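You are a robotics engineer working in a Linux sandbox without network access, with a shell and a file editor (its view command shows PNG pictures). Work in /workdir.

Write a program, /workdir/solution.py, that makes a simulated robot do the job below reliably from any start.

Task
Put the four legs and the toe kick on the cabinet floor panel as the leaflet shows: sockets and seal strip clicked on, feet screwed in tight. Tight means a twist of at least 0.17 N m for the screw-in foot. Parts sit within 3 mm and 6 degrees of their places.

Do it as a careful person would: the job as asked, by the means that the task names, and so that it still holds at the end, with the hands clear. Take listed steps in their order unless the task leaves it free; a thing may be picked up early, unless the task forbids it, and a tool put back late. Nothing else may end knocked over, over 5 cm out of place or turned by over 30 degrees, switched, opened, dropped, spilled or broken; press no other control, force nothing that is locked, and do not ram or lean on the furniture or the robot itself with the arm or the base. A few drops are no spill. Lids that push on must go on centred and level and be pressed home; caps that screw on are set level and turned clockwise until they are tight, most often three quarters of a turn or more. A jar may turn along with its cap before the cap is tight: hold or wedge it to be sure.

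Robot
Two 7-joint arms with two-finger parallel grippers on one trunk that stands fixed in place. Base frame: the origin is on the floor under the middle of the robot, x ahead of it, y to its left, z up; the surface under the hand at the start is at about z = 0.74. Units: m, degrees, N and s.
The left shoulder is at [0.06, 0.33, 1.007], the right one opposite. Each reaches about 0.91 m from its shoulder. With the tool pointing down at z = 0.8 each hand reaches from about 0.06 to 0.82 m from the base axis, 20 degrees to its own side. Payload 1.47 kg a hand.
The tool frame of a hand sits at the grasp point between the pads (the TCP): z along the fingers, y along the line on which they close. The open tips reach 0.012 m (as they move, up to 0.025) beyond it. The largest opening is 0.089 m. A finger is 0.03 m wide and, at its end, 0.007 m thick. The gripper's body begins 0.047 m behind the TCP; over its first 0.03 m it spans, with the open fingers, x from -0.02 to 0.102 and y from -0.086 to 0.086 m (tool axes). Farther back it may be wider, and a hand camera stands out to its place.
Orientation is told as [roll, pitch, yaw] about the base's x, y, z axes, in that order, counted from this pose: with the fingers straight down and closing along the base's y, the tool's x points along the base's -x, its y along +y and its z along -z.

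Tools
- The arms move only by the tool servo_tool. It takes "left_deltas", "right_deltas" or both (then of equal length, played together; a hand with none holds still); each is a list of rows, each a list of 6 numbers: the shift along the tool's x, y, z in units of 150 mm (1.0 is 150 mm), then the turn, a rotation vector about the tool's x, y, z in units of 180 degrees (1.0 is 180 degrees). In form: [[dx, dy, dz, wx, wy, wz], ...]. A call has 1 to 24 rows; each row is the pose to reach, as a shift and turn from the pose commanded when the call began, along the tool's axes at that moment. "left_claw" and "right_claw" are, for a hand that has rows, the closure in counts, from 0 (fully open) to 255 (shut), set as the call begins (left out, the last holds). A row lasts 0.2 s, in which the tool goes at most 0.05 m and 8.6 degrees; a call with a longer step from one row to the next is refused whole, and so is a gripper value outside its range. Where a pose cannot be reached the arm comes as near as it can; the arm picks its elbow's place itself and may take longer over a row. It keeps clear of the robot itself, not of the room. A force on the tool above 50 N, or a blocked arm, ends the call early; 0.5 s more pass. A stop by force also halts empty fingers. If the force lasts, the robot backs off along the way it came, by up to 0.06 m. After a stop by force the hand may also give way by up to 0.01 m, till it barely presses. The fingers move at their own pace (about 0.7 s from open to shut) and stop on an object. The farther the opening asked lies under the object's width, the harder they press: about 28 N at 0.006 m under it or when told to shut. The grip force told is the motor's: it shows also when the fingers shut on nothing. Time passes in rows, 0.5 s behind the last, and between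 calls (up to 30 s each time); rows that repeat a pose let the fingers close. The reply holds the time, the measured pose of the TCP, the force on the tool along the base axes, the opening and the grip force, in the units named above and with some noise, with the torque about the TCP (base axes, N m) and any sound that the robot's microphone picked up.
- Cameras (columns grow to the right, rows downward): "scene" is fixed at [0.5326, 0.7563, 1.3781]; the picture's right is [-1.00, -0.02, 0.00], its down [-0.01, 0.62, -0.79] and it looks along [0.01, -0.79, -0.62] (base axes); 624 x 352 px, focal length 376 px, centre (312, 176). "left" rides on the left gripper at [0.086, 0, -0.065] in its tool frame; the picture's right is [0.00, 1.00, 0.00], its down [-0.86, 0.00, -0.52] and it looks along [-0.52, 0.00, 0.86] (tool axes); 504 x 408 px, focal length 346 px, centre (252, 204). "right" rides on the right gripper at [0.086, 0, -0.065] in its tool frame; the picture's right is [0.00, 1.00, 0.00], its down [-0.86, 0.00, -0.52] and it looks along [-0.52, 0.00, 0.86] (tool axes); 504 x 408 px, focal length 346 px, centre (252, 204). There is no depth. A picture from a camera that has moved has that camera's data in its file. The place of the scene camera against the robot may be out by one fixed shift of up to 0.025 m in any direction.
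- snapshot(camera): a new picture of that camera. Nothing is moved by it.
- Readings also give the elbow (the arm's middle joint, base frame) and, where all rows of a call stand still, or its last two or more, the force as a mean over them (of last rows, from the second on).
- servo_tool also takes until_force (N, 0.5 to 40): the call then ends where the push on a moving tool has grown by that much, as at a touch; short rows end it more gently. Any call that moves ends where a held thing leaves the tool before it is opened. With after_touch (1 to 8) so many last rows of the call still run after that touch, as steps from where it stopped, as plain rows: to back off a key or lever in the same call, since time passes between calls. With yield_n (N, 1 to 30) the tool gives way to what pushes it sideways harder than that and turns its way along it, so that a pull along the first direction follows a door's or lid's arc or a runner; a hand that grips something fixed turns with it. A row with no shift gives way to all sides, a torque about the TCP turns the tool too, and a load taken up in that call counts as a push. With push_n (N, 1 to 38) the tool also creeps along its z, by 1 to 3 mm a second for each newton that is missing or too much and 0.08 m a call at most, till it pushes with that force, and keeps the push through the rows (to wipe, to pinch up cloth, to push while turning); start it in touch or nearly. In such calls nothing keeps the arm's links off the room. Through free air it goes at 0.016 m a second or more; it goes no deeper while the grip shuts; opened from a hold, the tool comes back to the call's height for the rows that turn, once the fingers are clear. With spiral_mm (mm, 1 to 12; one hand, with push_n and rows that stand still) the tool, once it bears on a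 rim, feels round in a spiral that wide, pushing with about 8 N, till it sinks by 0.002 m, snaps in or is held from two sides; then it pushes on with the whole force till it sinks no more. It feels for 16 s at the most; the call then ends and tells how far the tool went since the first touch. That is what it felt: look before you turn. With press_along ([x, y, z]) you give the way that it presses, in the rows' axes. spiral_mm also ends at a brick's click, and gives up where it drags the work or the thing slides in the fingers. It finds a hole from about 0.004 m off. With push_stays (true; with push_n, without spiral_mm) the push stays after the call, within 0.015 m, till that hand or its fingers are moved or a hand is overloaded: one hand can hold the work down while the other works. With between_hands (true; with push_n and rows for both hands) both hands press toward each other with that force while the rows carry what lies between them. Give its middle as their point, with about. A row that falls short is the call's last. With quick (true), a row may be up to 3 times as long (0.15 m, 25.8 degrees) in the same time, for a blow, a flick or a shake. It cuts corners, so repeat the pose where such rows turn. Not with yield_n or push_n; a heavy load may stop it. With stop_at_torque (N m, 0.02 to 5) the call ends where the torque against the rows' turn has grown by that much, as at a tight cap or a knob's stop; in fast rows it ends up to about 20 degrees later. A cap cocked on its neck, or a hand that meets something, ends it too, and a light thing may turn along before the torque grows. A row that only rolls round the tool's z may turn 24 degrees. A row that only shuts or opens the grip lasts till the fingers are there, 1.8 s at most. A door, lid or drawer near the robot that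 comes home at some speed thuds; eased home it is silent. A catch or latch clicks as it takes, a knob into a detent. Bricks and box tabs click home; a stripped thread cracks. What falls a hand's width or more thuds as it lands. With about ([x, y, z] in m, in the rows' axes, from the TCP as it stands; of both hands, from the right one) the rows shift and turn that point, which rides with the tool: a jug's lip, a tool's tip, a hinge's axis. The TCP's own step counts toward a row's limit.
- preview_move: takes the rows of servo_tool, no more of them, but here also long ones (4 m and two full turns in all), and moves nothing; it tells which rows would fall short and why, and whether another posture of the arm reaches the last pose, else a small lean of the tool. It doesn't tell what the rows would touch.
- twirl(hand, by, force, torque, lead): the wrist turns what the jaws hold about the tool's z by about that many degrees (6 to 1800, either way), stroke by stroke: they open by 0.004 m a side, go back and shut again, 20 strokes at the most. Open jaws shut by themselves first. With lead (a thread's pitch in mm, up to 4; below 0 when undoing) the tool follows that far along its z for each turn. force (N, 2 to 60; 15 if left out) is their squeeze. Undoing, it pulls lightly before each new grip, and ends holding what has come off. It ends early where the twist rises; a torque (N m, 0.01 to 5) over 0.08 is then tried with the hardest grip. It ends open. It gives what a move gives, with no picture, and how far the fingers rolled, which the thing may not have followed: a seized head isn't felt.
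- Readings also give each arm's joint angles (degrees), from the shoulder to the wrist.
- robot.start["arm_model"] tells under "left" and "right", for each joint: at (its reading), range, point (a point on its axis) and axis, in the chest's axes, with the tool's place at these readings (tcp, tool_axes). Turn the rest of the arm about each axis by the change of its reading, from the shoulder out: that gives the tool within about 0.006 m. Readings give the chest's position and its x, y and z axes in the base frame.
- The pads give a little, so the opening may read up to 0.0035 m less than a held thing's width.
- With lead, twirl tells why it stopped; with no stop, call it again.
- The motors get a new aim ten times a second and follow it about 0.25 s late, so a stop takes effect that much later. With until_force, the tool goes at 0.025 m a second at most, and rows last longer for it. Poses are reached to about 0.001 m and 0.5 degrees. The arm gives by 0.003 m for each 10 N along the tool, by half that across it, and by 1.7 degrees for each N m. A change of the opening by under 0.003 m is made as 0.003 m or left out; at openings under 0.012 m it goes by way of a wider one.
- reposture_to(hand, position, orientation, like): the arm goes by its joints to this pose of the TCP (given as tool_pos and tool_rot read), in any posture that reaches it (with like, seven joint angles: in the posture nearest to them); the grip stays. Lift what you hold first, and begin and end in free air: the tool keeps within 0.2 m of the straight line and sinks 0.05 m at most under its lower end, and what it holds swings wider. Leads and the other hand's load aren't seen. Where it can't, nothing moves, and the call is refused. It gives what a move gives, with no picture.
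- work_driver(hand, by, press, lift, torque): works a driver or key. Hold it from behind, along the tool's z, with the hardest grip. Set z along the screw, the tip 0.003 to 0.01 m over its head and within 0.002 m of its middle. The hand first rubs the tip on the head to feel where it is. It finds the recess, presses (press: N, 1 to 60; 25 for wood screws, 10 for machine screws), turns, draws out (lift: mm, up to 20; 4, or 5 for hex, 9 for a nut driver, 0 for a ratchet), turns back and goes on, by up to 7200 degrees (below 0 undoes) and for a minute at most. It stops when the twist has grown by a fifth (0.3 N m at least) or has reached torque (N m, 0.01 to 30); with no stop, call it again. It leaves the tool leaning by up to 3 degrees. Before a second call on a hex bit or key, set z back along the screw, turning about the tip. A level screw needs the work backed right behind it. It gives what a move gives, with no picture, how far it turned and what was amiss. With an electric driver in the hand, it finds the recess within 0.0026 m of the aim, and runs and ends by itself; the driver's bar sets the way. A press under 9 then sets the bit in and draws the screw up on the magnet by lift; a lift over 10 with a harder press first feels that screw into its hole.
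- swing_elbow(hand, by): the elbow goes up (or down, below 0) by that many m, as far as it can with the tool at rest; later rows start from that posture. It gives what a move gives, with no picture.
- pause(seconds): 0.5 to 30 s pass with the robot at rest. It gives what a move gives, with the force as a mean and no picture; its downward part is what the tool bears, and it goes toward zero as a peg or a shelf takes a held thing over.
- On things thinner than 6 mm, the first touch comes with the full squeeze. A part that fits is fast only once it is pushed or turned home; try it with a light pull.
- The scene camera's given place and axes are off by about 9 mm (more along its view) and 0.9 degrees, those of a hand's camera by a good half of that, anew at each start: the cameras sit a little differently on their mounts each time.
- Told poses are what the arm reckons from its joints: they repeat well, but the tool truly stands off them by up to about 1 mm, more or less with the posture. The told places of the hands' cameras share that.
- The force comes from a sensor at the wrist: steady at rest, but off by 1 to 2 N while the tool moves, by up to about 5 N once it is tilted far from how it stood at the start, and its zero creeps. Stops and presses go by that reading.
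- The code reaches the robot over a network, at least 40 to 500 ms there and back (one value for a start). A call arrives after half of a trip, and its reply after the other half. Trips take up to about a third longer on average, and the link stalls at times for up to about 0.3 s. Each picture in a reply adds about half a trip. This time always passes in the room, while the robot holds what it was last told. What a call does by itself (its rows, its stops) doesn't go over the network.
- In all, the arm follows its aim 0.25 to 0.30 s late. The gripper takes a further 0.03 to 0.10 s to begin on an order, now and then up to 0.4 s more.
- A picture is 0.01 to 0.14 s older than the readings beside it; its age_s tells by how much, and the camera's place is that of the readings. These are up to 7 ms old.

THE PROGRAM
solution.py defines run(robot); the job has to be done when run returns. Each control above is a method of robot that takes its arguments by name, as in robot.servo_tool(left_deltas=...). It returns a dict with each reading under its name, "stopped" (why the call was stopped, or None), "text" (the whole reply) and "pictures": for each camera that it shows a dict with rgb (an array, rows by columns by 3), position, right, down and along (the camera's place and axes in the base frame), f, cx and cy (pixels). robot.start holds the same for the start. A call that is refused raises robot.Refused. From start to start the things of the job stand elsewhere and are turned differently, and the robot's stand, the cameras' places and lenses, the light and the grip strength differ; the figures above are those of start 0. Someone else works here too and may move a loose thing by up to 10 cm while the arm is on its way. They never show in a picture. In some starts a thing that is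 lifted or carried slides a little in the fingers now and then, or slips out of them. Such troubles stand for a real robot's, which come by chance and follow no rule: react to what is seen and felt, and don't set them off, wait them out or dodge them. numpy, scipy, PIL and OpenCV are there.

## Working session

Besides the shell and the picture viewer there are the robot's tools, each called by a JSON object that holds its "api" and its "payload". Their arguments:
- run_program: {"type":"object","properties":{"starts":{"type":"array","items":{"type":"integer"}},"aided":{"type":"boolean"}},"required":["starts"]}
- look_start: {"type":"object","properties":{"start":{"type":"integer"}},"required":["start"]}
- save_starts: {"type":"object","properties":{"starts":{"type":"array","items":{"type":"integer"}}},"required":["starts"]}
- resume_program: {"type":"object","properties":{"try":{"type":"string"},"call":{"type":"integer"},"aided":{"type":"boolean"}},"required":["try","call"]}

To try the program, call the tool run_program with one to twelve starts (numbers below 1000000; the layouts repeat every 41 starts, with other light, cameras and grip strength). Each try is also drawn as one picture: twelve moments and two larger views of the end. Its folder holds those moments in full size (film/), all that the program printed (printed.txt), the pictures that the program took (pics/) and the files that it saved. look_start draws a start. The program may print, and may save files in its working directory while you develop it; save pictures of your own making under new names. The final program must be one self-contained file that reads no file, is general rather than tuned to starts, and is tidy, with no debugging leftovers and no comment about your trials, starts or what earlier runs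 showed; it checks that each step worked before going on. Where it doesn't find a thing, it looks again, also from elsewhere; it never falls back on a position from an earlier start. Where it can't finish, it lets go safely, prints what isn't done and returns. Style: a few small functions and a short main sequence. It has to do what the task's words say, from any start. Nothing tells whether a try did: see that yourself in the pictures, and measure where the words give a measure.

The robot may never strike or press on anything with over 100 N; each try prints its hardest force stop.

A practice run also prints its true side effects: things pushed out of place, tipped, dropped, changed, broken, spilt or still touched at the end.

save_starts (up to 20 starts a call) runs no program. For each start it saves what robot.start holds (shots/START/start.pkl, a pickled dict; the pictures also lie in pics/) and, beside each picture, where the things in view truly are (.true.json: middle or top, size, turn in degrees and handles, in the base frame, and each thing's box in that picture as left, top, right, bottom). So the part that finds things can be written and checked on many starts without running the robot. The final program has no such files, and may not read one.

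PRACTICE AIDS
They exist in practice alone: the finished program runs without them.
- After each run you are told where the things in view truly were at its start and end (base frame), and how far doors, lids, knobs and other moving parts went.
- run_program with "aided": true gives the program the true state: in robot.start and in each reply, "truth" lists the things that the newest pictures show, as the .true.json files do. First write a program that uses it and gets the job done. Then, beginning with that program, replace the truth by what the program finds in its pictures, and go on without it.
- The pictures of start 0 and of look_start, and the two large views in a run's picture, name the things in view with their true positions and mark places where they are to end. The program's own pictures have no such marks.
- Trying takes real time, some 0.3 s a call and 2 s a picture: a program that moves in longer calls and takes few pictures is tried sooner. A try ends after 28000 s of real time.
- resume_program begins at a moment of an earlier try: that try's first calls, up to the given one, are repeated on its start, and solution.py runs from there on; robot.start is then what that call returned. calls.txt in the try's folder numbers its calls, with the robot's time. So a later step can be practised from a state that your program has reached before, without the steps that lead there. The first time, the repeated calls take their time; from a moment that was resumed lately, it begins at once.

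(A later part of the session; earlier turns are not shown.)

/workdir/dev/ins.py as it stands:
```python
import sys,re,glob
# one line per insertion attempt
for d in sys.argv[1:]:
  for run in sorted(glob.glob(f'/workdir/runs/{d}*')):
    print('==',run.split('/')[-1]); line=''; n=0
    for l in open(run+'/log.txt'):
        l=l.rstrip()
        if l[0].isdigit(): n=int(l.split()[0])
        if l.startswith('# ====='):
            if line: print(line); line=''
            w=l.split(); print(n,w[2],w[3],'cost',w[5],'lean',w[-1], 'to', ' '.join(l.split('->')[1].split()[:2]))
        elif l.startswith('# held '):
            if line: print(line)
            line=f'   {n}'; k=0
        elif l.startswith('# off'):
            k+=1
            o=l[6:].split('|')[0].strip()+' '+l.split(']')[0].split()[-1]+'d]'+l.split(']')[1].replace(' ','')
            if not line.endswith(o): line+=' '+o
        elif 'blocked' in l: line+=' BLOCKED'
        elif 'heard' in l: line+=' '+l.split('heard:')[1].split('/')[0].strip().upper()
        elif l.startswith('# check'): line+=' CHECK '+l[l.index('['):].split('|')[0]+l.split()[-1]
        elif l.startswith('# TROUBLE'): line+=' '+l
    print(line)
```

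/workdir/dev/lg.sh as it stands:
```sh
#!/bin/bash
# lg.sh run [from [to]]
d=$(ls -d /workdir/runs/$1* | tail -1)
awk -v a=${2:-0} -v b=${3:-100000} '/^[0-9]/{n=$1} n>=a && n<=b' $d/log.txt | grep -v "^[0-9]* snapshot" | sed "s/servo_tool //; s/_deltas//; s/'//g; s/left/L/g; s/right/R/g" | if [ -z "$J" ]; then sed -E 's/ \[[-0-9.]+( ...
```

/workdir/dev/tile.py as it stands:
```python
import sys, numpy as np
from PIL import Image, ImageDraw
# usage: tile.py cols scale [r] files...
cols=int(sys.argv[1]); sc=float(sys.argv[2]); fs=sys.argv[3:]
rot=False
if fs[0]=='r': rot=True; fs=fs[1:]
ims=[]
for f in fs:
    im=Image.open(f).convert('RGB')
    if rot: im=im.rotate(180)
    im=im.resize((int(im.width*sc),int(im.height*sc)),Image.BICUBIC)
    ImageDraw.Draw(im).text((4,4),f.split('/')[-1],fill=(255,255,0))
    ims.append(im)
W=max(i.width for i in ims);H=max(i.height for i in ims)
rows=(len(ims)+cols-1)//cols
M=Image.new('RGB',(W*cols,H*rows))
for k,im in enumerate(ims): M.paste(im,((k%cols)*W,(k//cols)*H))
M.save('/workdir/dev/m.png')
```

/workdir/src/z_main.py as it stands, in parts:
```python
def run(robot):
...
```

{"api": "run_program", "payload": {"starts": [1,2,4,5,7,8,10,12,13,15,16,22]}}

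```text
start 1: the program ran to its end; ended at 1874 s after 911 calls; force stops 0; side effects: none; picture: runs/019_start1/film.png
truly, at the start (base frame, m): cabinet floor panel middle [0.637, -0.001, 0.749], turned -90.0 degrees; leg tube middle [0.512, -0.217, 0.782], turned -93.0 degrees; leg tube middle [0.59, -0.221, 0.782], turned -93.0 degrees; leg tube middle [0.667, -0.225, 0.782], turned -93.0 degrees; leg tube middle [0.745, -0.229, 0.782], turned -93.0 degrees; toe kick clip middle [0.712, 0.32, 0.768], turned -101.0 degrees; toe kick clip middle [0.695, 0.232, 0.768], turned -101.0 degrees; toe kick middle [0.64, 0.413, 0.796], turned 169.0 degrees; leg socket middle [0.515, 0.359, 0.766], turned -101.0 degrees; screw-in foot middle [0.507, -0.296, 0.768], turned -93.0 degrees; leg socket middle [0.498, 0.271, 0.766], turned -101.0 degrees; screw-in foot middle [0.585, -0.301, 0.768], turned -93.0 degrees; leg socket middle [0.605, 0.341, 0.766], turned -101.0 degrees; screw-in foot middle [0.663, -0.305, 0.768], turned -93.0 degrees; leg socket middle [0.588, 0.253, 0.766], turned -101.0 degrees; screw-in foot middle [0.741, -0.309, 0.768], turned -93.0 degrees
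truly, at the end (base frame, m): cabinet floor panel middle [0.636, 0.0, 0.749], turned -90.0 degrees; leg tube middle [0.737, -0.104, 0.8], turned -91.0 degrees; leg tube middle [0.736, 0.106, 0.8], turned -1.0 degrees; leg tube middle [0.581, 0.105, 0.8], turned 90.0 degrees; leg tube middle [0.582, -0.105, 0.8], turned 90.0 degrees; toe kick clip middle [0.575, 0.104, 0.79], turned -86.0 degrees; toe kick clip middle [0.576, -0.106, 0.79], turned -86.0 degrees; toe kick middle [0.543, -0.004, 0.806], turned -90.0 degrees; leg socket middle [0.581, 0.105, 0.765], turned 90.0 degrees; screw-in foot middle [0.736, 0.106, 0.836], turned 170.0 degrees; leg socket middle [0.737, -0.104, 0.764], turned -90.0 degrees; screw-in foot middle [0.581, 0.105, 0.836], turned -62.0 degrees; leg socket middle [0.582, -0.105, 0.764], turned -90.0 degrees; screw-in foot middle [0.737, -0.104, 0.836], turned 88.0 degrees; leg socket middle [0.736, 0.106, 0.765], turned -90.0 degrees; screw-in foot middle [0.582, -0.105, 0.836], turned 118.0 degrees

start 2: the program ran to its end; ended at 1388 s after 726 calls; force stops 0; side effects: none; picture: runs/019_start2/film.png
truly, at the start (base frame, m): cabinet floor panel middle [0.54, 0.065, 0.749], turned -89.0 degrees; leg tube middle [0.408, -0.177, 0.782], turned -90.0 degrees; leg tube middle [0.486, -0.177, 0.782], turned -90.0 degrees; leg tube middle [0.564, -0.177, 0.782], turned -90.0 degrees; leg tube middle [0.642, -0.177, 0.782], turned -90.0 degrees; toe kick clip middle [0.607, 0.387, 0.768], turned -97.0 degrees; toe kick clip middle [0.596, 0.298, 0.768], turned -97.0 degrees; toe kick middle [0.528, 0.474, 0.796], turned 173.0 degrees; leg socket middle [0.407, 0.411, 0.766], turned -97.0 degrees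; screw-in foot middle [0.408, -0.257, 0.768], turned -90.0 degrees; leg socket middle [0.396, 0.321, 0.766], turned -97.0 degrees; screw-in foot middle [0.486, -0.257, 0.768], turned -90.0 degrees; leg socket middle [0.499, 0.4, 0.766], turned -97.0 degrees; screw-in foot middle [0.564, -0.257, 0.768], turned -90.0 degrees; leg socket middle [0.488, 0.311, 0.766], turned -97.0 degrees; screw-in foot middle [0.642, -0.257, 0.768], turned -90.0 degrees
truly, at the end (base frame, m): cabinet floor panel middle [0.539, 0.065, 0.749], turned -89.0 degrees; leg tube middle [0.641, -0.038, 0.8], turned 180.0 degrees; leg tube middle [0.638, 0.172, 0.8], turned -90.0 degrees; leg tube middle [0.483, 0.169, 0.8], turned 91.0 degrees; leg tube middle [0.486, -0.04, 0.8], turned 91.0 degrees; toe kick clip middle [0.477, 0.169, 0.79], turned -90.0 degrees; toe kick clip middle [0.481, -0.04, 0.79], turned -90.0 degrees; toe kick middle [0.446, 0.065, 0.806], turned -89.0 degrees; leg socket middle [0.486, -0.04, 0.765], turned -89.0 degrees; screw-in foot middle [0.486, -0.04, 0.836], turned 115.0 degrees; leg socket middle [0.641, -0.038, 0.765], turned -89.0 degrees; screw-in foot middle [0.638, 0.172, 0.836], turned -157.0 degrees; leg socket middle [0.638, 0.172, 0.764], turned 91.0 degrees; screw-in foot middle [0.483, 0.169, 0.836], turned -156.0 degrees; leg socket middle [0.483, 0.17, 0.764], turned -89.0 degrees; screw-in foot middle [0.641, -0.037, 0.837], turned 142.0 degrees

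start 4: the program ran to its end; ended at 1269 s after 693 calls; force stops 0; side effects: none; picture: runs/019_start4/film.png
truly, at the start (base frame, m): cabinet floor panel middle [0.511, -0.059, 0.749], turned -91.0 degrees; leg tube middle [0.408, -0.277, 0.782], turned -90.0 degrees; leg tube middle [0.486, -0.277, 0.782], turned -90.0 degrees; leg tube middle [0.564, -0.277, 0.782], turned -90.0 degrees; leg tube middle [0.642, -0.277, 0.782], turned -90.0 degrees; toe kick clip middle [0.619, 0.309, 0.768], turned -84.0 degrees; toe kick clip middle [0.629, 0.219, 0.768], turned -84.0 degrees; toe kick middle [0.522, 0.376, 0.796], turned -174.0 degrees; leg socket middle [0.42, 0.286, 0.766], turned -84.0 degrees; screw-in foot middle [0.408, -0.357, 0.768], turned -90.0 degrees; leg socket middle [0.43, 0.197, 0.766], turned -84.0 degrees; screw-in foot middle [0.486, -0.357, 0.768], turned -90.0 degrees; leg socket middle [0.511, 0.297, 0.766], turned -84.0 degrees; screw-in foot middle [0.564, -0.357, 0.768], turned -90.0 degrees; leg socket middle [0.521, 0.207, 0.766], turned -84.0 degrees; screw-in foot middle [0.642, -0.357, 0.768], turned -90.0 degrees
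truly, at the end (base frame, m): cabinet floor panel middle [0.51, -0.06, 0.749], turned -91.0 degrees; leg tube middle [0.454, -0.164, 0.8], turned -92.0 degrees; leg tube middle [0.611, 0.044, 0.8], turned -2.0 degrees; leg tube middle [0.456, 0.046, 0.8], turned -1.0 degrees; leg tube middle [0.609, -0.166, 0.8], turned 178.0 degrees; toe kick clip middle [0.448, -0.164, 0.79], turned -91.0 degrees; toe kick clip middle [0.45, 0.046, 0.79], turned -90.0 degrees; toe kick middle [0.416, -0.058, 0.806], turned -91.0 degrees; leg socket middle [0.456, 0.046, 0.764], turned 89.0 degrees; screw-in foot middle [0.456, 0.046, 0.836], turned -156.0 degrees; leg socket middle [0.454, -0.164, 0.765], turned 89.0 degrees; screw-in foot middle [0.608, -0.166, 0.836], turned 141.0 degrees; leg socket middle [0.611, 0.044, 0.764], turned 89.0 degrees; screw-in foot middle [0.611, 0.044, 0.836], turned 172.0 degrees; leg socket middle [0.609, -0.166, 0.765], turned -91.0 degrees; screw-in foot middle [0.454, -0.165, 0.836], turned 54.0 degrees

start 5: the program ran to its end; ended at 649 s after 364 calls; force stops 3, the hardest at 50 N; side effects: lg socket3 is still touched; picture: runs/019_start5/film.png
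truly, at the start (base frame, m): cabinet floor panel middle [0.582, 0.004, 0.749], turned -89.0 degrees; leg tube middle [0.537, -0.214, 0.782], turned -91.0 degrees; leg tube middle [0.615, -0.215, 0.782], turned -91.0 degrees; leg tube middle [0.693, -0.217, 0.782], turned -91.0 degrees; toe kick clip middle [0.66, 0.306, 0.768], turned -90.0 degrees; toe kick clip middle [0.661, 0.216, 0.768], turned -90.0 degrees; toe kick middle [0.571, 0.382, 0.796], turned -180.0 degrees; leg socket middle [0.459, 0.304, 0.766], turned -90.0 degrees; screw-in foot middle [0.457, -0.293, 0.768], turned -91.0 degrees; leg socket middle [0.46, 0.214, 0.766], turned -90.0 degrees; screw-in foot middle [0.535, -0.294, 0.768], turned -91.0 degrees; leg socket middle [0.551, 0.305, 0.766], turned -90.0 degrees; screw-in foot middle [0.613, -0.295, 0.768], turned -91.0 degrees; leg socket middle [0.552, 0.215, 0.766], turned -90.0 degrees; screw-in foot middle [0.691, -0.296, 0.768], turned -91.0 degrees; seal strip middle [0.573, -0.378, 0.774], turned -1.0 degrees
truly, at the end (base frame, m): cabinet floor panel middle [0.589, 0.0, 0.749], turned -91.0 degrees; leg tube middle [0.459, -0.213, 0.782], turned -91.0 degrees; leg tube middle [0.537, -0.214, 0.782], turned -91.0 degrees; leg tube middle [0.615, -0.215, 0.782], turned -91.0 degrees; leg tube middle [0.693, -0.217, 0.782], turned -91.0 degrees; toe kick clip middle [0.66, 0.306, 0.768], turned -90.0 degrees; toe kick clip middle [0.661, 0.216, 0.768], turned -90.0 degrees; toe kick middle [0.571, 0.382, 0.796], turned -180.0 degrees; leg socket middle [0.55, 0.111, 0.775], turned 142.0 degrees; screw-in foot middle [0.457, -0.293, 0.768], turned -91.0 degrees; leg socket middle [0.69, 0.104, 0.765], turned -91.0 degrees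; screw-in foot middle [0.535, -0.294, 0.768], turned -91.0 degrees; leg socket middle [0.558, 0.097, 0.835], turned 88.0 degrees; screw-in foot middle [0.613, -0.295, 0.768], turned -91.0 degrees; leg socket middle [0.687, -0.106, 0.765], turned -91.0 degrees; screw-in foot middle [0.691, -0.296, 0.768], turned -91.0 degrees
Trouble: the socket is not seen between the fingers
Trouble: the socket does not go in

start 7: the program ran to its end; ended at 1670 s after 1031 calls; force stops 0; side effects: lg seal is still touched; picture: runs/019_start7/film.png
truly, at the start (base frame, m): cabinet floor panel middle [0.636, 0.005, 0.749], turned -90.0 degrees; leg tube middle [0.507, -0.246, 0.782], turned -90.0 degrees; leg tube middle [0.585, -0.246, 0.782], turned -90.0 degrees; leg tube middle [0.663, -0.245, 0.782], turned -90.0 degrees; leg tube middle [0.741, -0.244, 0.782], turned -90.0 degrees; toe kick clip middle [0.71, 0.338, 0.768], turned -91.0 degrees; toe kick clip middle [0.707, 0.248, 0.768], turned -91.0 degrees; toe kick middle [0.623, 0.417, 0.796], turned 179.0 degrees; leg socket middle [0.509, 0.343, 0.766], turned -91.0 degrees; screw-in foot middle [0.507, -0.326, 0.768], turned -90.0 degrees; leg socket middle [0.507, 0.253, 0.766], turned -91.0 degrees; screw-in foot middle [0.585, -0.326, 0.768], turned -90.0 degrees; leg socket middle [0.601, 0.34, 0.766], turned -91.0 degrees; screw-in foot middle [0.663, -0.325, 0.768], turned -90.0 degrees; leg socket middle [0.599, 0.25, 0.766], turned -91.0 degrees; screw-in foot middle [0.741, -0.324, 0.768], turned -90.0 degrees
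truly, at the end (base frame, m): cabinet floor panel middle [0.636, 0.006, 0.749], turned -90.0 degrees; leg tube middle [0.736, -0.099, 0.8], turned 179.0 degrees; leg tube middle [0.736, 0.111, 0.8], turned -1.0 degrees; leg tube middle [0.58, 0.111, 0.8], turned 0.0 degrees; toe kick clip middle [0.574, 0.111, 0.798], turned -90.0 degrees; toe kick clip middle [0.574, -0.099, 0.795], turned -90.0 degrees; toe kick middle [0.538, 0.007, 0.807], turned -90.0 degrees; leg socket middle [0.581, 0.111, 0.765], turned 90.0 degrees; screw-in foot middle [0.736, 0.111, 0.836], turned 174.0 degrees; leg socket middle [0.736, -0.099, 0.764], turned -90.0 degrees; screw-in foot middle [0.578, -0.099, 0.837], turned 54.0 degrees; leg socket middle [0.581, -0.099, 0.765], turned -90.0 degrees; screw-in foot middle [0.578, 0.111, 0.837], turned -156.0 degrees; leg socket middle [0.736, 0.111, 0.764], turned -90.0 degrees; screw-in foot middle [0.736, -0.099, 0.836], turned 142.0 degrees; seal strip middle [0.542, 0.008, 0.898], turned 89.0 degrees
Trouble: the fingers shut to 0.000 m on the clip
Trouble: the panel is not where it was
Trouble: the seal strip does not go in

start 8: the program ran to its end; ended at 1470 s after 792 calls; force stops 0; side effects: none; picture: runs/019_start8/film.png
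truly, at the start (base frame, m): cabinet floor panel middle [0.615, 0.002, 0.749], turned -94.0 degrees; leg tube middle [0.508, -0.227, 0.782], turned -90.0 degrees; leg tube middle [0.586, -0.227, 0.782], turned -90.0 degrees; leg tube middle [0.664, -0.227, 0.782], turned -90.0 degrees; leg tube middle [0.742, -0.227, 0.782], turned -90.0 degrees; toe kick clip middle [0.706, 0.337, 0.768], turned -85.0 degrees; toe kick clip middle [0.714, 0.248, 0.768], turned -85.0 degrees; toe kick middle [0.611, 0.406, 0.796], turned -175.0 degrees; leg socket middle [0.506, 0.32, 0.766], turned -85.0 degrees; screw-in foot middle [0.508, -0.307, 0.768], turned -90.0 degrees; leg socket middle [0.514, 0.23, 0.766], turned -85.0 degrees; screw-in foot middle [0.586, -0.307, 0.768], turned -90.0 degrees; leg socket middle [0.598, 0.328, 0.766], turned -85.0 degrees; screw-in foot middle [0.664, -0.307, 0.768], turned -90.0 degrees; leg socket middle [0.606, 0.238, 0.766], turned -85.0 degrees; screw-in foot middle [0.742, -0.307, 0.768], turned -90.0 degrees
truly, at the end (base frame, m): cabinet floor panel middle [0.613, 0.002, 0.749], turned -95.0 degrees; leg tube middle [0.722, 0.099, 0.8], turned -5.0 degrees; leg tube middle [0.705, -0.111, 0.8], turned 174.0 degrees; leg tube middle [0.567, 0.111, 0.8], turned 85.0 degrees; leg tube middle [0.55, -0.098, 0.8], turned 175.0 degrees; toe kick clip middle [0.56, 0.112, 0.79], turned -99.0 degrees; toe kick clip middle [0.544, -0.097, 0.79], turned -99.0 degrees; toe kick middle [0.52, 0.013, 0.806], turned -95.0 degrees; leg socket middle [0.567, 0.111, 0.765], turned 85.0 degrees; screw-in foot middle [0.722, 0.099, 0.836], turned -162.0 degrees; leg socket middle [0.705, -0.111, 0.764], turned -95.0 degrees; screw-in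 foot middle [0.567, 0.111, 0.836], turned -70.0 degrees; leg socket middle [0.55, -0.098, 0.764], turned -95.0 degrees; screw-in foot middle [0.705, -0.111, 0.836], turned 76.0 degrees; leg socket middle [0.722, 0.099, 0.764], turned -95.0 degrees; screw-in foot middle [0.55, -0.098, 0.836], turned 111.0 degrees

start 10: the program ran to its end; ended at 1237 s after 725 calls; force stops 0; side effects: none; picture: runs/019_start10/film.png
truly, at the start (base frame, m): cabinet floor panel middle [0.561, -0.052, 0.749], turned -92.0 degrees; leg tube middle [0.458, -0.277, 0.782], turned -90.0 degrees; leg tube middle [0.536, -0.277, 0.782], turned -90.0 degrees; leg tube middle [0.614, -0.277, 0.782], turned -90.0 degrees; leg tube middle [0.692, -0.277, 0.782], turned -90.0 degrees; toe kick clip middle [0.648, 0.282, 0.768], turned -94.0 degrees; toe kick clip middle [0.642, 0.192, 0.768], turned -94.0 degrees; toe kick middle [0.565, 0.364, 0.796], turned 176.0 degrees; leg socket middle [0.448, 0.295, 0.766], turned -94.0 degrees; screw-in foot middle [0.458, -0.357, 0.768], turned -90.0 degrees; leg socket middle [0.442, 0.205, 0.766], turned -94.0 degrees; screw-in foot middle [0.536, -0.357, 0.768], turned -90.0 degrees; leg socket middle [0.54, 0.289, 0.766], turned -94.0 degrees; screw-in foot middle [0.614, -0.357, 0.768], turned -90.0 degrees; leg socket middle [0.534, 0.199, 0.766], turned -94.0 degrees; screw-in foot middle [0.692, -0.357, 0.768], turned -90.0 degrees
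truly, at the end (base frame, m): cabinet floor panel middle [0.56, -0.051, 0.749], turned -91.0 degrees; leg tube middle [0.662, 0.051, 0.8], turned -92.0 degrees; leg tube middle [0.657, -0.159, 0.8], turned -92.0 degrees; leg tube middle [0.502, -0.155, 0.8], turned 89.0 degrees; leg tube middle [0.507, 0.055, 0.8], turned -1.0 degrees; toe kick clip middle [0.502, 0.055, 0.79], turned -93.0 degrees; toe kick clip middle [0.496, -0.154, 0.79], turned -92.0 degrees; toe kick middle [0.466, -0.049, 0.806], turned -92.0 degrees; leg socket middle [0.502, -0.155, 0.765], turned -91.0 degrees; screw-in foot middle [0.507, 0.055, 0.836], turned -158.0 degrees; leg socket middle [0.662, 0.051, 0.765], turned -91.0 degrees; screw-in foot middle [0.657, -0.159, 0.836], turned 140.0 degrees; leg socket middle [0.507, 0.055, 0.765], turned 89.0 degrees; screw-in foot middle [0.662, 0.051, 0.836], turned 170.0 degrees; leg socket middle [0.657, -0.159, 0.765], turned -91.0 degrees; screw-in foot middle [0.502, -0.154, 0.836], turned 52.0 degrees

start 12: the program ran to its end; ended at 1202 s after 723 calls; force stops 0; side effects: none; picture: runs/019_start12/film.png
truly, at the start (base frame, m): cabinet floor panel middle [0.507, 0.044, 0.749], turned -91.0 degrees; leg tube middle [0.408, -0.177, 0.782], turned -90.0 degrees; leg tube middle [0.486, -0.177, 0.782], turned -90.0 degrees; leg tube middle [0.564, -0.177, 0.782], turned -90.0 degrees; leg tube middle [0.642, -0.177, 0.782], turned -90.0 degrees; toe kick clip middle [0.599, 0.356, 0.768], turned -95.0 degrees; toe kick clip middle [0.592, 0.267, 0.768], turned -95.0 degrees; toe kick middle [0.516, 0.44, 0.796], turned 175.0 degrees; leg socket middle [0.399, 0.372, 0.766], turned -95.0 degrees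; screw-in foot middle [0.408, -0.257, 0.768], turned -90.0 degrees; leg socket middle [0.392, 0.283, 0.766], turned -95.0 degrees; screw-in foot middle [0.486, -0.257, 0.768], turned -90.0 degrees; leg socket middle [0.49, 0.365, 0.766], turned -95.0 degrees; screw-in foot middle [0.564, -0.257, 0.768], turned -90.0 degrees; leg socket middle [0.483, 0.275, 0.766], turned -95.0 degrees; screw-in foot middle [0.642, -0.257, 0.768], turned -90.0 degrees
truly, at the end (base frame, m): cabinet floor panel middle [0.506, 0.045, 0.749], turned -91.0 degrees; leg tube middle [0.605, -0.061, 0.8], turned -92.0 degrees; leg tube middle [0.453, 0.151, 0.8], turned 89.0 degrees; leg tube middle [0.608, 0.149, 0.8], turned -2.0 degrees; leg tube middle [0.45, -0.059, 0.8], turned 179.0 degrees; toe kick clip middle [0.444, -0.059, 0.79], turned -92.0 degrees; toe kick clip middle [0.446, 0.151, 0.79], turned -92.0 degrees; toe kick middle [0.413, 0.048, 0.806], turned -91.0 degrees; leg socket middle [0.45, -0.059, 0.764], turned -91.0 degrees; screw-in foot middle [0.45, -0.059, 0.836], turned -35.0 degrees; leg socket middle [0.453, 0.151, 0.764], turned -91.0 degrees; screw-in foot middle [0.608, 0.149, 0.836], turned -158.0 degrees; leg socket middle [0.608, 0.149, 0.764], turned 89.0 degrees; screw-in foot middle [0.453, 0.151, 0.836], turned -157.0 degrees; leg socket middle [0.605, -0.061, 0.765], turned -91.0 degrees; screw-in foot middle [0.605, -0.061, 0.836], turned 112.0 degrees

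start 13: the program ran to its end; ended at 1443 s after 878 calls; force stops 0; side effects: none; picture: runs/019_start13/film.png
truly, at the start (base frame, m): cabinet floor panel middle [0.612, 0.117, 0.749], turned -97.0 degrees; leg tube middle [0.508, -0.127, 0.782], turned -90.0 degrees; leg tube middle [0.586, -0.127, 0.782], turned -90.0 degrees; leg tube middle [0.664, -0.127, 0.782], turned -90.0 degrees; leg tube middle [0.742, -0.127, 0.782], turned -90.0 degrees; toe kick clip middle [0.702, 0.435, 0.768], turned -92.0 degrees; toe kick clip middle [0.699, 0.345, 0.768], turned -92.0 degrees; toe kick middle [0.615, 0.515, 0.796], turned 178.0 degrees; leg socket middle [0.501, 0.442, 0.766], turned -92.0 degrees; screw-in foot middle [0.508, -0.207, 0.768], turned -90.0 degrees; leg socket middle [0.498, 0.352, 0.766], turned -92.0 degrees; screw-in foot middle [0.586, -0.207, 0.768], turned -90.0 degrees; leg socket middle [0.593, 0.438, 0.766], turned -92.0 degrees; screw-in foot middle [0.664, -0.207, 0.768], turned -90.0 degrees; leg socket middle [0.59, 0.349, 0.766], turned -92.0 degrees; screw-in foot middle [0.742, -0.207, 0.768], turned -90.0 degrees
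truly, at the end (base frame, m): cabinet floor panel middle [0.611, 0.117, 0.749], turned -97.0 degrees; leg tube middle [0.698, 0.001, 0.8], turned -98.0 degrees; leg tube middle [0.568, 0.229, 0.8], turned -7.0 degrees; leg tube middle [0.722, 0.21, 0.8], turned -8.0 degrees; leg tube middle [0.544, 0.019, 0.8], turned 173.0 degrees; toe kick clip middle [0.537, 0.02, 0.79], turned -96.0 degrees; toe kick clip middle [0.562, 0.229, 0.79], turned -94.0 degrees; toe kick middle [0.517, 0.127, 0.806], turned -97.0 degrees; leg socket middle [0.544, 0.019, 0.764], turned -97.0 degrees; screw-in foot middle [0.698, 0.001, 0.836], turned 107.0 degrees; leg socket middle [0.698, 0.001, 0.764], turned -97.0 degrees; screw-in foot middle [0.568, 0.229, 0.836], turned -133.0 degrees; leg socket middle [0.569, 0.228, 0.765], turned 83.0 degrees; screw-in foot middle [0.722, 0.21, 0.836], turned -164.0 degrees; leg socket middle [0.722, 0.21, 0.765], turned -97.0 degrees; screw-in foot middle [0.544, 0.019, 0.836], turned 104.0 degrees

start 15: the program ran to its end; ended at 1204 s after 703 calls; force stops 0; side effects: none; picture: runs/019_start15/film.png
truly, at the start (base frame, m): cabinet floor panel middle [0.511, -0.04, 0.749], turned -84.0 degrees; leg tube middle [0.408, -0.277, 0.782], turned -90.0 degrees; leg tube middle [0.486, -0.277, 0.782], turned -90.0 degrees; leg tube middle [0.564, -0.277, 0.782], turned -90.0 degrees; leg tube middle [0.642, -0.277, 0.782], turned -90.0 degrees; toe kick clip middle [0.617, 0.288, 0.768], turned -94.0 degrees; toe kick clip middle [0.61, 0.199, 0.768], turned -94.0 degrees; toe kick middle [0.534, 0.372, 0.796], turned 176.0 degrees; leg socket middle [0.417, 0.304, 0.766], turned -94.0 degrees; screw-in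 foot middle [0.408, -0.357, 0.768], turned -90.0 degrees; leg socket middle [0.41, 0.214, 0.766], turned -94.0 degrees; screw-in foot middle [0.486, -0.357, 0.768], turned -90.0 degrees; leg socket middle [0.508, 0.297, 0.766], turned -94.0 degrees; screw-in foot middle [0.564, -0.357, 0.768], turned -90.0 degrees; leg socket middle [0.502, 0.207, 0.766], turned -94.0 degrees; screw-in foot middle [0.642, -0.357, 0.768], turned -90.0 degrees
truly, at the end (base frame, m): cabinet floor panel middle [0.512, -0.04, 0.749], turned -84.0 degrees; leg tube middle [0.6, 0.074, 0.8], turned 5.0 degrees; leg tube middle [0.468, -0.15, 0.8], turned -174.0 degrees; leg tube middle [0.622, -0.135, 0.8], turned -175.0 degrees; toe kick clip middle [0.44, 0.059, 0.79], turned -87.0 degrees; toe kick clip middle [0.461, -0.15, 0.79], turned -87.0 degrees; toe kick middle [0.418, -0.047, 0.806], turned -84.0 degrees; leg socket middle [0.468, -0.15, 0.764], turned -84.0 degrees; screw-in foot middle [0.6, 0.074, 0.836], turned -178.0 degrees; leg socket middle [0.6, 0.074, 0.764], turned -84.0 degrees; screw-in foot middle [0.622, -0.135, 0.837], turned 151.0 degrees; leg socket middle [0.446, 0.059, 0.765], turned 96.0 degrees; screw-in foot middle [0.468, -0.15, 0.836], turned 32.0 degrees; leg socket middle [0.622, -0.135, 0.765], turned 96.0 degrees; screw-in foot middle [0.446, 0.059, 0.836], turned -149.0 degrees; seal strip middle [0.414, -0.051, 0.852], turned 96.0 degrees

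start 16: the program ran to its end; ended at 1497 s after 715 calls; force stops 0; side effects: none; picture: runs/019_start16/film.png
truly, at the start (base frame, m): cabinet floor panel middle [0.561, 0.112, 0.749], turned 0.0 degrees; leg tube middle [0.457, -0.133, 0.782], turned -90.0 degrees; leg tube middle [0.535, -0.133, 0.782], turned -90.0 degrees; leg tube middle [0.613, -0.133, 0.782], turned -90.0 degrees; leg tube middle [0.691, -0.132, 0.782], turned -90.0 degrees; toe kick clip middle [0.666, 0.426, 0.768], turned -92.0 degrees; toe kick clip middle [0.663, 0.336, 0.768], turned -92.0 degrees; toe kick middle [0.58, 0.506, 0.796], turned 178.0 degrees; leg socket middle [0.466, 0.433, 0.766], turned -92.0 degrees; screw-in foot middle [0.457, -0.213, 0.768], turned -90.0 degrees; leg socket middle [0.463, 0.343, 0.766], turned -92.0 degrees; screw-in foot middle [0.535, -0.213, 0.768], turned -90.0 degrees; leg socket middle [0.558, 0.429, 0.766], turned -92.0 degrees; screw-in foot middle [0.613, -0.213, 0.768], turned -90.0 degrees; leg socket middle [0.554, 0.339, 0.766], turned -92.0 degrees; screw-in foot middle [0.691, -0.212, 0.768], turned -90.0 degrees
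truly, at the end (base frame, m): cabinet floor panel middle [0.561, 0.111, 0.749], turned 0.0 degrees; leg tube middle [0.455, 0.211, 0.8], turned -1.0 degrees; leg tube middle [0.665, 0.056, 0.8], turned -1.0 degrees; leg tube middle [0.665, 0.211, 0.8], turned -1.0 degrees; leg tube middle [0.455, 0.056, 0.8], turned -1.0 degrees; toe kick clip middle [0.665, 0.051, 0.79], turned 1.0 degrees; toe kick clip middle [0.456, 0.05, 0.79], turned 1.0 degrees; toe kick middle [0.561, 0.018, 0.806], turned 0.0 degrees; leg socket middle [0.665, 0.211, 0.764], turned 0.0 degrees; screw-in foot middle [0.665, 0.056, 0.836], turned 113.0 degrees; leg socket middle [0.455, 0.211, 0.765], turned 0.0 degrees; screw-in foot middle [0.665, 0.211, 0.836], turned 173.0 degrees; leg socket middle [0.665, 0.056, 0.765], turned 0.0 degrees; screw-in foot middle [0.455, 0.056, 0.836], turned -64.0 degrees; leg socket middle [0.456, 0.056, 0.764], turned -180.0 degrees; screw-in foot middle [0.454, 0.211, 0.836], turned -98.0 degrees

start 22: the program ran to its end; ended at 1284 s after 742 calls; force stops 0; side effects: none; picture: runs/019_start22/film.png
truly, at the start (base frame, m): cabinet floor panel middle [0.604, 0.096, 0.749], turned 178.0 degrees; leg tube middle [0.508, -0.127, 0.782], turned -90.0 degrees; leg tube middle [0.586, -0.127, 0.782], turned -90.0 degrees; leg tube middle [0.664, -0.127, 0.782], turned -90.0 degrees; leg tube middle [0.742, -0.127, 0.782], turned -90.0 degrees; toe kick clip middle [0.697, 0.423, 0.768], turned -91.0 degrees; toe kick clip middle [0.696, 0.333, 0.768], turned -91.0 degrees; toe kick middle [0.609, 0.501, 0.796], turned 179.0 degrees; leg socket middle [0.496, 0.426, 0.766], turned -91.0 degrees; screw-in foot middle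 [0.508, -0.207, 0.768], turned -90.0 degrees; leg socket middle [0.495, 0.336, 0.766], turned -91.0 degrees; screw-in foot middle [0.586, -0.207, 0.768], turned -90.0 degrees; leg socket middle [0.588, 0.425, 0.766], turned -91.0 degrees; screw-in foot middle [0.664, -0.207, 0.768], turned -90.0 degrees; leg socket middle [0.587, 0.335, 0.766], turned -91.0 degrees; screw-in foot middle [0.742, -0.207, 0.768], turned -90.0 degrees
truly, at the end (base frame, m): cabinet floor panel middle [0.603, 0.097, 0.749], turned 178.0 degrees; leg tube middle [0.705, -0.006, 0.8], turned -93.0 degrees; leg tube middle [0.709, 0.148, 0.8], turned -2.0 degrees; leg tube middle [0.495, 0.0, 0.8], turned 177.0 degrees; leg tube middle [0.499, 0.155, 0.8], turned -2.0 degrees; toe kick clip middle [0.5, 0.16, 0.79], turned 178.0 degrees; toe kick clip middle [0.709, 0.154, 0.79], turned 178.0 degrees; toe kick middle [0.607, 0.189, 0.806], turned 178.0 degrees; leg socket middle [0.709, 0.148, 0.765], turned -2.0 degrees; screw-in foot middle [0.705, -0.006, 0.836], turned 82.0 degrees; leg socket middle [0.705, -0.007, 0.764], turned 178.0 degrees; screw-in foot middle [0.709, 0.148, 0.836], turned 174.0 degrees; leg socket middle [0.495, 0.0, 0.764], turned 178.0 degrees; screw-in foot middle [0.495, 0.0, 0.836], turned 81.0 degrees; leg socket middle [0.5, 0.155, 0.765], turned -2.0 degrees; screw-in foot middle [0.499, 0.155, 0.836], turned -129.0 degrees
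```

```bash
cd /workdir; for s in 1 8 15 2 22; do python3 dev/ins.py 019_start$s/ 2>/dev/null; python3 - <<EOF
import subprocess
o=subprocess.run("python3 dev/ins.py 019_start$s",shell=True,capture_output=True,text=True).stdout.split('==')[1].split('\n')
keep=False
for l in o:
    if l and l[0].isdigit(): keep=any(k in l for k in('toe','seal'))
    elif keep: print(l[:250])
EOF
grep "^# \(check\|held\|loose\) \(clip\|toe\|seal\)" runs/019_start$s/log.txt | cut -c1-130; done 2>&1 | grep -v "^==" | head -90
```

```text
   859 [-0.0 -0.5 14.3 -0.0d] [-1.0 -1.8 0.8 -0.2d]F31 CHECK [0.2 0.0 0.7 0.8
   890 [0.0 -0.3 0.6 0.1d] [0.7 -1.3 -3.5 0.2d]F39 CHECK [0.5 -0.1 -0.2 0.77

# loose clip [0.1 -0.6 0.3 | -0.0 0.0 -0.1] 0.79
# held clip in tool [-0.3 0.7 9.1 | 0.2 0.2 -135.9] moved [0.5 -0.5 0.1 | 0.0 -0.0 1.2] 0.54
# check clip [-0.3 -0.3 -0.0 | 0.1 -0.0 -2.1] 0.73
# loose clip [0.2 -0.7 0.4 | -0.0 0.0 -0.2] 0.77
# held clip in tool [0.2 0.6 9.2 | -0.1 0.1 -136.3] moved [0.3 -0.5 0.5 | 0.0 -0.0 1.4] 0.5
# check clip [-0.2 -0.3 0.0 | 0.0 0.0 -1.5] 0.69
# loose toe kick [-1.8 -0.1 0.1 | 0.0 0.0 0.2] 0.75
# held toe kick in tool [-35.2 -0.2 -11.7 | 0.0 1.4 0.3] moved [0.0 -0.2 0.8 | -0.0 1.3 -0.2] 0.71
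# check toe kick [0.2 0.0 0.7 | -0.2 -0.1 0.0] 0.8
# loose seal strip [-0.3 0.1 -0.3 | 0.0 0.0 0.1] 0.75
# held seal strip in tool [-0.6 -0.7 11.1 | -0.3 -0.1 0.1] moved [-0.0 -0.7 -2.6 | -0.0 -0.1 -0.2] 0.9
# check seal strip [0.5 -0.1 -0.2 | -0.0 -0.1 0.0] 0.77
   696 [-0.7 -0.6 25.7 0.0d] [-1.0 -1.7 25.1 0.0d] [-0.6 -2.1 24.8 0.2d] [-1.0 -3.4 23.8 -0.1d] [0.2 -0.3 25.5 -0.1d] [0.2 -0.6 25.3 0.0d] [-0.2 -1.0 24.9 0.4d] [-1.0 -3.3 20.6 -0.5d] [0.5 -0.4 26.4 0.0d] [0.3 -1.8 24.9 0.1d] [-0.0 -2.0 24.9 0.1d] [0
   771 [0.2 -0.1 0.5 0.2d] [0.6 -1.1 -3.1 0.2d]F40 CHECK [0.6 -0.2 -0.3 0.91

# loose clip [-0.8 1.3 -0.2 | 0.0 0.0 0.1] 0.83
# held clip in tool [-0.2 -0.2 11.0 | 0.0 0.3 -136.1] moved [-0.1 0.1 -1.3 | -0.3 0.3 1.3] 0.56
# check clip [-0.2 -0.3 -0.0 | 0.0 -0.0 -1.9] 0.72
# loose clip [-1.1 -0.5 -0.0 | -0.0 0.0 -0.1] 0.83
# held clip in tool [-0.0 -0.4 11.1 | 0.8 0.6 -136.2] moved [-0.1 0.4 -1.3 | -0.7 0.6 1.2] 0.57
# check clip [-0.0 -0.2 0.1 | -0.0 0.0 -2.0] 0.71
# loose toe kick [2.4 -0.9 0.9 | 0.0 -0.0 0.3] 0.73
# held toe kick in tool [-35.1 -1.6 -11.4 | 0.1 -0.2 1.0] moved [-0.1 -1.6 0.9 | 0.0 -0.4 -0.5] 0.88
# check toe kick [0.1 -0.2 0.5 | 0.0 -0.1 -0.1] 0.79
# loose seal strip [1.3 -0.8 -0.1 | 0.0 -0.0 0.1] 0.85
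# held seal strip in tool [0.5 0.3 7.4 | 0.1 -0.4 -0.0] moved [0.0 0.3 -0.3 | 0.0 -0.1 -0.0] 0.85
# check seal strip [0.6 -0.2 -0.3 | -0.0 -0.1 -0.1] 0.91
   653 [-0.0 0.1 24.9 0.1d] [-0.6 -0.2 21.3 0.1d] [-2.1 -1.8 19.3 0.4d] [-2.6 -2.2 14.9 -1.0d] [-2.5 -1.8 1.7 -0.9d]F13 CHECK [-1.8 -0.4 0.1 0.62
   684 [0.2 0.1 0.9 0.1d] [0.5 -0.2 -2.9 0.2d]F39 CHECK [0.5 -0.2 -0.2 0.72

# loose clip [-0.0 -0.1 -0.0 | -0.0 0.0 0.0] 0.78
# held clip in tool [0.2 -0.6 9.7 | 0.1 0.0 -136.5] moved [0.0 0.9 -0.0 | 0.0 0.1 1.3] 0.52
# check clip [-0.5 0.0 0.0 | 0.0 -0.0 -1.9] 0.78
# loose clip [0.1 0.2 0.3 | -0.0 0.0 -0.1] 0.77
# held clip in tool [-0.1 -0.6 9.7 | 0.1 -0.1 -136.4] moved [-0.6 0.2 -0.3 | -0.1 0.1 1.1] 0.53
# check clip [-0.3 0.1 0.1 | -0.0 -0.0 -1.9] 0.72
# loose toe kick [-0.6 -0.1 0.2 | 0.0 0.0 0.3] 0.6
# held toe kick in tool [-36.6 -0.1 -13.1 | 0.1 0.8 0.1] moved [1.6 -0.2 2.4 | -0.1 0.8 -0.6] 0.64
# check toe kick [-1.8 -0.4 0.1 | 0.1 0.1 -0.2] 0.62
# loose seal strip [-0.8 -0.3 -0.3 | 0.0 0.0 0.1] 0.67
# held seal strip in tool [-0.2 -0.1 10.5 | -0.0 -0.0 -0.2] moved [-0.0 -0.1 -2.7 | 0.0 -0.0 0.0] 0.79
# check seal strip [0.5 -0.2 -0.2 | 0.1 -0.0 -0.1] 0.72
   676 [-0.1 0.1 13.7 0.2d] [0.2 0.0 1.7 0.4d]F30 CHECK [-0.2 0.2 0.3 0.84
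   706 [-0.2 0.3 0.8 -0.1d] [-0.4 -0.0 -2.7 0.3d]F37 CHECK [-1.0 0.5 -0.7 0.72

# loose clip [-0.0 -0.2 0.2 | -0.0 0.0 -0.7] 0.78
# held clip in tool [-0.3 0.3 7.5 | -1.3 -1.3 -136.7] moved [-0.2 -0.7 1.8 | 1.4 -1.4 1.7] 0.57
# check clip [-0.2 -0.2 0.0 | 0.0 -0.0 -1.9] 0.83
# loose clip [0.2 -0.0 0.1 | -0.0 0.0 -0.7] 0.8
# held clip in tool [0.2 0.2 8.6 | 0.1 -0.1 -136.3] moved [0.4 0.1 0.8 | -0.1 0.1 1.5] 0.5
# check clip [0.2 -0.2 0.0 | 0.0 0.0 -2.0] 0.78
# loose toe kick [-1.6 -0.1 0.2 | 0.0 0.0 0.2] 0.67
# held toe kick in tool [-36.2 -0.0 13.6 | 0.6 3.1 -0.1] moved [0.9 -0.0 -24.4 | -0.6 2.8 -0.1] 0.83
# check toe kick [-0.2 0.2 0.3 | -0.1 0.1 0.2] 0.84
# loose seal strip [1.0 0.2 -0.1 | 0.0 -0.0 0.0] 0.83
# held seal strip in tool [-0.1 -0.6 9.4 | -0.1 -0.2 0.1] moved [0.0 -0.6 -1.0 | 0.0 -0.5 -0.2] 0.76
# check seal strip [-1.0 0.5 -0.7 | -0.0 0.3 -0.3] 0.72
   695 [-0.2 0.2 13.4 0.2d] [-0.4 0.3 2.9 0.1d]F20 CHECK [-0.7 0.1 0.5 0.7
   723 [0.0 0.3 0.3 -0.0d] SNAP [0.4 2.0 -2.6 -0.1d]F24 CHECK [-0.0 0.1 -0.7 0.96

# loose clip [0.5 -0.6 -0.0 | -0.0 -0.0 -0.1] 0.82
# held clip in tool [-0.9 -1.1 8.5 | 0.4 -0.1 -43.8] moved [-0.4 -1.1 0.6 | -0.2 -0.2 -1.1] 0.64
# check clip [0.3 -0.2 0.0 | 0.0 0.0 2.4] 0.8
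# loose clip [0.0 0.1 0.2 | -0.0 0.0 -0.4] 0.81
# held clip in tool [-0.9 -0.8 10.1 | 0.9 0.9 -136.4] moved [-1.0 0.1 -0.5 | -0.9 0.9 1.6] 0.63
# check clip [0.8 -0.0 -0.1 | 0.0 0.0 -2.0] 0.73
# loose toe kick [-1.1 -0.4 0.4 | 0.0 -0.0 0.2] 0.73
# held toe kick in tool [-36.6 -0.9 -14.3 | 0.4 0.4 -0.1] moved [1.7 -0.9 2.8 | -0.2 0.6 -0.1] 0.71
# check toe kick [-0.7 0.1 0.5 | 0.1 0.1 0.2] 0.7
# loose seal strip [-0.0 0.2 0.0 | -0.0 -0.0 0.1] 0.63
# held seal strip in tool [-0.6 0.5 16.8 | -0.1 -28.3 0.1] moved [0.0 0.5 -4.3 | -0.0 -0.3 -0.1] 0.96
# check seal strip [-0.0 0.1 -0.7 | -0.1 0.1 -0.0] 0.96
```

```bash
cd /workdir; W=190 dev/lg.sh 019_start1/ 858 2000 2>/dev/null | grep -v pause; ls -d runs/019_start1*; sed -i 's|d=$(ls -d /workdir/runs/$1\* . tail -1)|d=$(ls -d /workdir/runs/$1* \| head -1)|' dev/lg.sh; cat dev/lg.sh | head -3; W=190 dev/lg.sh 019_start1 858 2000 | grep -v pause
```

```text
runs/019_start1
runs/019_start10
runs/019_start12
runs/019_start13
runs/019_start15
runs/019_start16
#!/bin/bash
# lg.sh run [from [to]]
d=$(ls -d /workdir/runs/$1* | head -1)
# held toe kick in tool [-35.2 -0.2 -11.7 | 0.0 1.4 0.3] moved [0.0 -0.2 0.8 | -0.0 1.3 -0.2] 0.71
# panel [636.1 -0.6 759.4 | 0.1 -0.1 -89.7] 0.77
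860 L=2 t=1784.8 | [0.5372,0.0341,0.8787] [0.2,-1.4,-89.6] [-0.7,0.0,-2.3] [0.11,-0.08,-0.02] 0.0129
861 L=1 t=1786.0 | [0.5374,0.0348,0.8704] [0.1,-1.3,-89.5] [-0.4,0.3,-2.2] [0.08,-0.07,-0.01] 0.0129
862 L=1 t=1787.2 | [0.5378,0.0337,0.8691] [0.1,-1.3,-89.5] [-0.5,0.2,-2.2] [0.09,-0.09,-0.01] 0.0129
863 until_force=3,L=9 t=1790.1 | [0.5378,0.034,0.857] [0.1,-1.5,-89.5] [-0.2,0.1,-1.7] [0.06,-0.05,-0.02] 0.0129
# off [-0.0 -0.5 14.3 | 0.1 -0.1 -0.0]
864 until_force=6,L=4 t=1792.0 | [0.5384,0.0344,0.8474] [0.2,-2.1,-89.6] [-0.7,2.1,2.9] [-0.31,-0.07,-0.12] 0.0132
865 L=3 t=1793.5 | [0.5385,0.0343,0.8474] [0.1,-2.1,-89.6] [-1.8,1.2,8.1] [-0.14,0.01,-0.01] 0.0132
866 L=4 t=1795.3 | [0.5382,0.0343,0.8474] [0.4,-2.1,-89.7] [-0.6,-0.3,12.8] [-0.05,0.09,-0.02] 0.0129
867 L=3 t=1796.9 | [0.5382,0.0343,0.8473] [0.5,-2.1,-89.7] [-1.2,0.7,17.3] [0.23,0.11,0.05] 0.0129
868 L=3 t=1798.6 | [0.5381,0.0343,0.8473] [0.6,-2.2,-89.7] [-1.4,1.2,22.6] [0.06,0.18,-0.06] 0.0129
869 L=3 t=1800.2 | [0.5379,0.0343,0.8472] [0.8,-2.3,-89.7] [-1.8,1.0,26.3] [0.13,0.19,-0.05] 0.0129
870 L=3 t=1801.8 | [0.5368,0.0347,0.8459] [1.3,-2.7,-89.7] [0.2,-0.2,28.8] [-0.03,0.09,-0.06] 0.0129
871 L=3 t=1803.6 | [0.5369,0.0347,0.8428] [1.4,-2.7,-89.7] [0.2,-0.2,29.2] [-0.04,0.03,-0.05] 0.0129
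# off [-1.0 -1.8 0.8 | 1.4 -1.3 -0.2] F 31
872 L=5 t=1805.6 | [0.5367,0.0349,0.8428] [1.1,-2.8,-89.7] [0.3,0.1,-0.9] [0.01,-0.08,-0.01] 0.0129
873 L_claw=168,L=1 t=1807.0 | [0.5373,0.0346,0.8433] [1.4,-2.8,-89.7] [-0.6,0.5,0.4] [-0.05,-0.1,-0.02] 0.0303
874 L=5 t=1809.1 | [0.5368,0.0352,0.8869] [1.4,-2.8,-89.7] [0.1,0.3,0.3] [-0.02,0.01,-0.03] 0.0303
875 L_claw=0,L=3 t=1810.7 | [0.5354,0.0398,0.9431] [1.0,-3.0,-89.8] [-0.2,0.6,0.5] [-0.06,-0.03,-0.01] 0.0888
# panel [636.1 -0.6 759.7 | 0.1 -0.0 -89.7] 0.68
# check toe kick [0.2 0.0 0.7 | -0.2 -0.1 0.0] 0.8
# STATE 877
# ===== seal strip R cost 0.9 [619.4 -384.8 781.1 | -0.0 0.0 176.7] -> [0.0 -97.7 100.0 | 0.0 0.0 0.0] lean 0
878 L=15 t=1817.2 | [0.3002,0.4787,1.036] [0.0,-0.1,179.9] [0.1,0.4,0.6] [-0.04,-0.02,-0.02] 0.0888
879 reposture_to hand=L,position=[0.3, 0.478, 1.037],orientation=[0.0, 0.0, 180.0],like=[0.0, -30.0, 0.0, 130.0, 0.0, 70.0, 0.0] t=1819.1 | [0.3002,0.4784,1.0374] [-0.2,0.0,179.9] [-0.3,0.6,
880 R_claw=0,R=11 t=1822.5 | [0.6202,-0.3842,0.8896] [-0.4,0.2,177.0] [0.6,-0.3,0.9] [0.02,0.09,0.05] 0.0888
# loose seal strip [-0.3 0.1 -0.3 | 0.0 0.0 0.1] 0.75
883 R_claw=151,R=2 t=1826.1 | [0.6207,-0.3845,0.8173] [0.2,0.2,176.6] [0.6,-0.5,1.4] [0.05,0.09,0.05] 0.0363
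884 until_force=6,R=6 t=1828.3 | [0.6204,-0.3851,0.7893] [0.2,0.1,176.6] [0.9,-0.1,1.0] [0.0,0.14,0.05] 0.0363
885 R=1 t=1829.5 | [0.6204,-0.3851,0.7893] [0.2,0.1,176.6] [0.9,-0.3,1.1] [0.03,0.15,0.05] 0.0363
886 R_claw=254,R=1 t=1831.2 | [0.6204,-0.3853,0.7893] [-0.3,0.0,176.6] [0.3,-0.8,1.2] [0.03,0.13,0.08] 0.0177
887 R=4 t=1833.1 | [0.6202,-0.385,0.8139] [-0.3,0.0,176.6] [0.9,-0.1,0.7] [0.0,0.14,0.04] 0.0177
888 R=17 t=1837.7 | [0.5379,-0.001,0.9674] [0.0,0.0,-89.7] [0.9,-0.3,0.7] [0.03,0.13,0.04] 0.0177
# held seal strip in tool [-0.6 -0.7 11.1 | -0.3 -0.1 0.1] moved [-0.0 -0.7 -2.6 | -0.0 -0.1 -0.2] 0.9
# panel [636.2 -0.1 758.8 | -0.0 0.0 -90.0] 0.79
# mate [-0.0 0.0 -0.0 | -0.0 0.0 0.0] 0.0
891 R=2 t=1841.5 | [0.5393,0.0006,0.8909] [-0.1,0.1,-89.8] [0.7,0.0,0.7] [-0.01,0.11,0.04] 0.0177
892 R=1 t=1842.8 | [0.5377,0.0004,0.8829] [-0.2,0.0,-89.8] [0.6,-0.2,0.5] [0.01,0.1,0.05] 0.0177
893 R=1 t=1844.0 | [0.5387,0.0002,0.8803] [-0.3,0.0,-89.8] [0.7,0.0,0.7] [-0.02,0.12,0.05] 0.0177
894 until_force=3,R=7 t=1846.5 | [0.5389,0.0003,0.8705] [-0.3,0.0,-89.8] [0.9,-0.1,0.7] [0.0,0.15,0.06] 0.0177
# off [0.0 -0.3 0.6 | -0.0 -0.1 0.1]
895 R=3 t=1848.1 | [0.5386,-0.0006,0.8685] [-0.2,0.0,-89.8] [1.1,0.1,2.9] [-0.06,0.1,0.07] 0.0177
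896 R=3 t=1849.7 | [0.5382,-0.0002,0.8671] [-0.1,0.1,-89.8] [0.6,-1.2,6.1] [0.13,0.12,0.1] 0.0177
897 R=3 t=1851.3 | [0.5382,-0.0002,0.8671] [0.1,0.1,-89.8] [0.2,-0.5,11.5] [-0.17,0.16,0.03] 0.0177
898 R=3 t=1853.0 | [0.5377,-0.0002,0.8671] [0.3,0.1,-89.8] [0.9,0.5,15.3] [-0.18,0.21,0.05] 0.0177
899 R=3 t=1854.6 | [0.5377,-0.0002,0.8671] [0.5,0.1,-89.8] [0.3,-0.3,20.6] [-0.28,0.19,0.07] 0.0177
900 R=3 t=1856.2 | [0.5376,-0.0005,0.8671] [0.6,0.2,-89.8] [0.4,-0.7,24.6] [-0.33,0.23,0.07] 0.0177
901 R=3 t=1857.8 | [0.5377,-0.0006,0.8669] [0.9,0.5,-89.7] [-0.2,-0.8,29.2] [-0.27,0.28,0.08] 0.0177
902 R=3 t=1859.4 | [0.5378,-0.0006,0.8667] [0.9,0.9,-89.6] [0.3,-1.0,32.6] [-0.2,0.2,-0.09] 0.0177
903 R=3 t=1861.1 | [0.5374,-0.0007,0.8666] [1.3,1.1,-89.6] [0.9,-0.2,35.9] [-0.14,0.17,0.05] 0.0177
904 R=3 t=1862.8 | [0.5376,-0.0006,0.8665] [1.4,1.3,-89.7] [0.2,-1.1,39.6] [-0.06,0.18,0.05] 0.0177
# off [0.7 -1.3 -3.5 | 1.7 1.2 0.2] F 39
905 R=7 t=1865.2 | [0.5374,-0.0008,0.8666] [1.2,1.3,-89.7] [0.8,0.3,1.9] [0.0,0.07,0.04] 0.0177
906 R_claw=151,R=1 t=1866.6 | [0.5374,-0.0008,0.8665] [1.2,1.3,-89.7] [0.5,-0.1,0.9] [-0.01,0.09,0.05] 0.0363
907 R=3 t=1868.2 | [0.5377,-0.001,0.8916] [1.3,1.4,-89.7] [0.6,0.1,0.9] [-0.04,0.1,0.05] 0.0363
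908 R_claw=0,R=4 t=1870.1 | [0.5354,-0.0033,0.9666] [1.1,1.3,-89.7] [0.5,-0.1,1.3] [-0.01,0.09,0.05] 0.0888
# panel [636.0 -0.4 758.3 | 0.1 -0.0 -89.9] 0.74
# check seal strip [0.5 -0.1 -0.2 | -0.0 -0.1 0.0] 0.77
911 R=3 t=1874.2 | [0.5357,-0.0034,0.9967] [1.2,1.3,-89.7] [0.8,-0.1,1.0] [-0.01,0.13,0.05] 0.0888
```

```bash
cd /workdir; python3 dev/tile.py 4 1 runs/019_start1/fit_085* runs/019_start1/fit_0877* runs/019_start1/fit_08[89]* runs/019_start1/fit_091*; grep -c "heard: snap" runs/019_*/log.txt
```

```text
runs/019_start1/log.txt:4
runs/019_start10/log.txt:5
runs/019_start12/log.txt:4
runs/019_start13/log.txt:5
runs/019_start15/log.txt:4
runs/019_start16/log.txt:5
runs/019_start2/log.txt:4
runs/019_start22/log.txt:5
runs/019_start4/log.txt:5
runs/019_start5/log.txt:2
runs/019_start7/log.txt:4
runs/019_start8/log.txt:4
```

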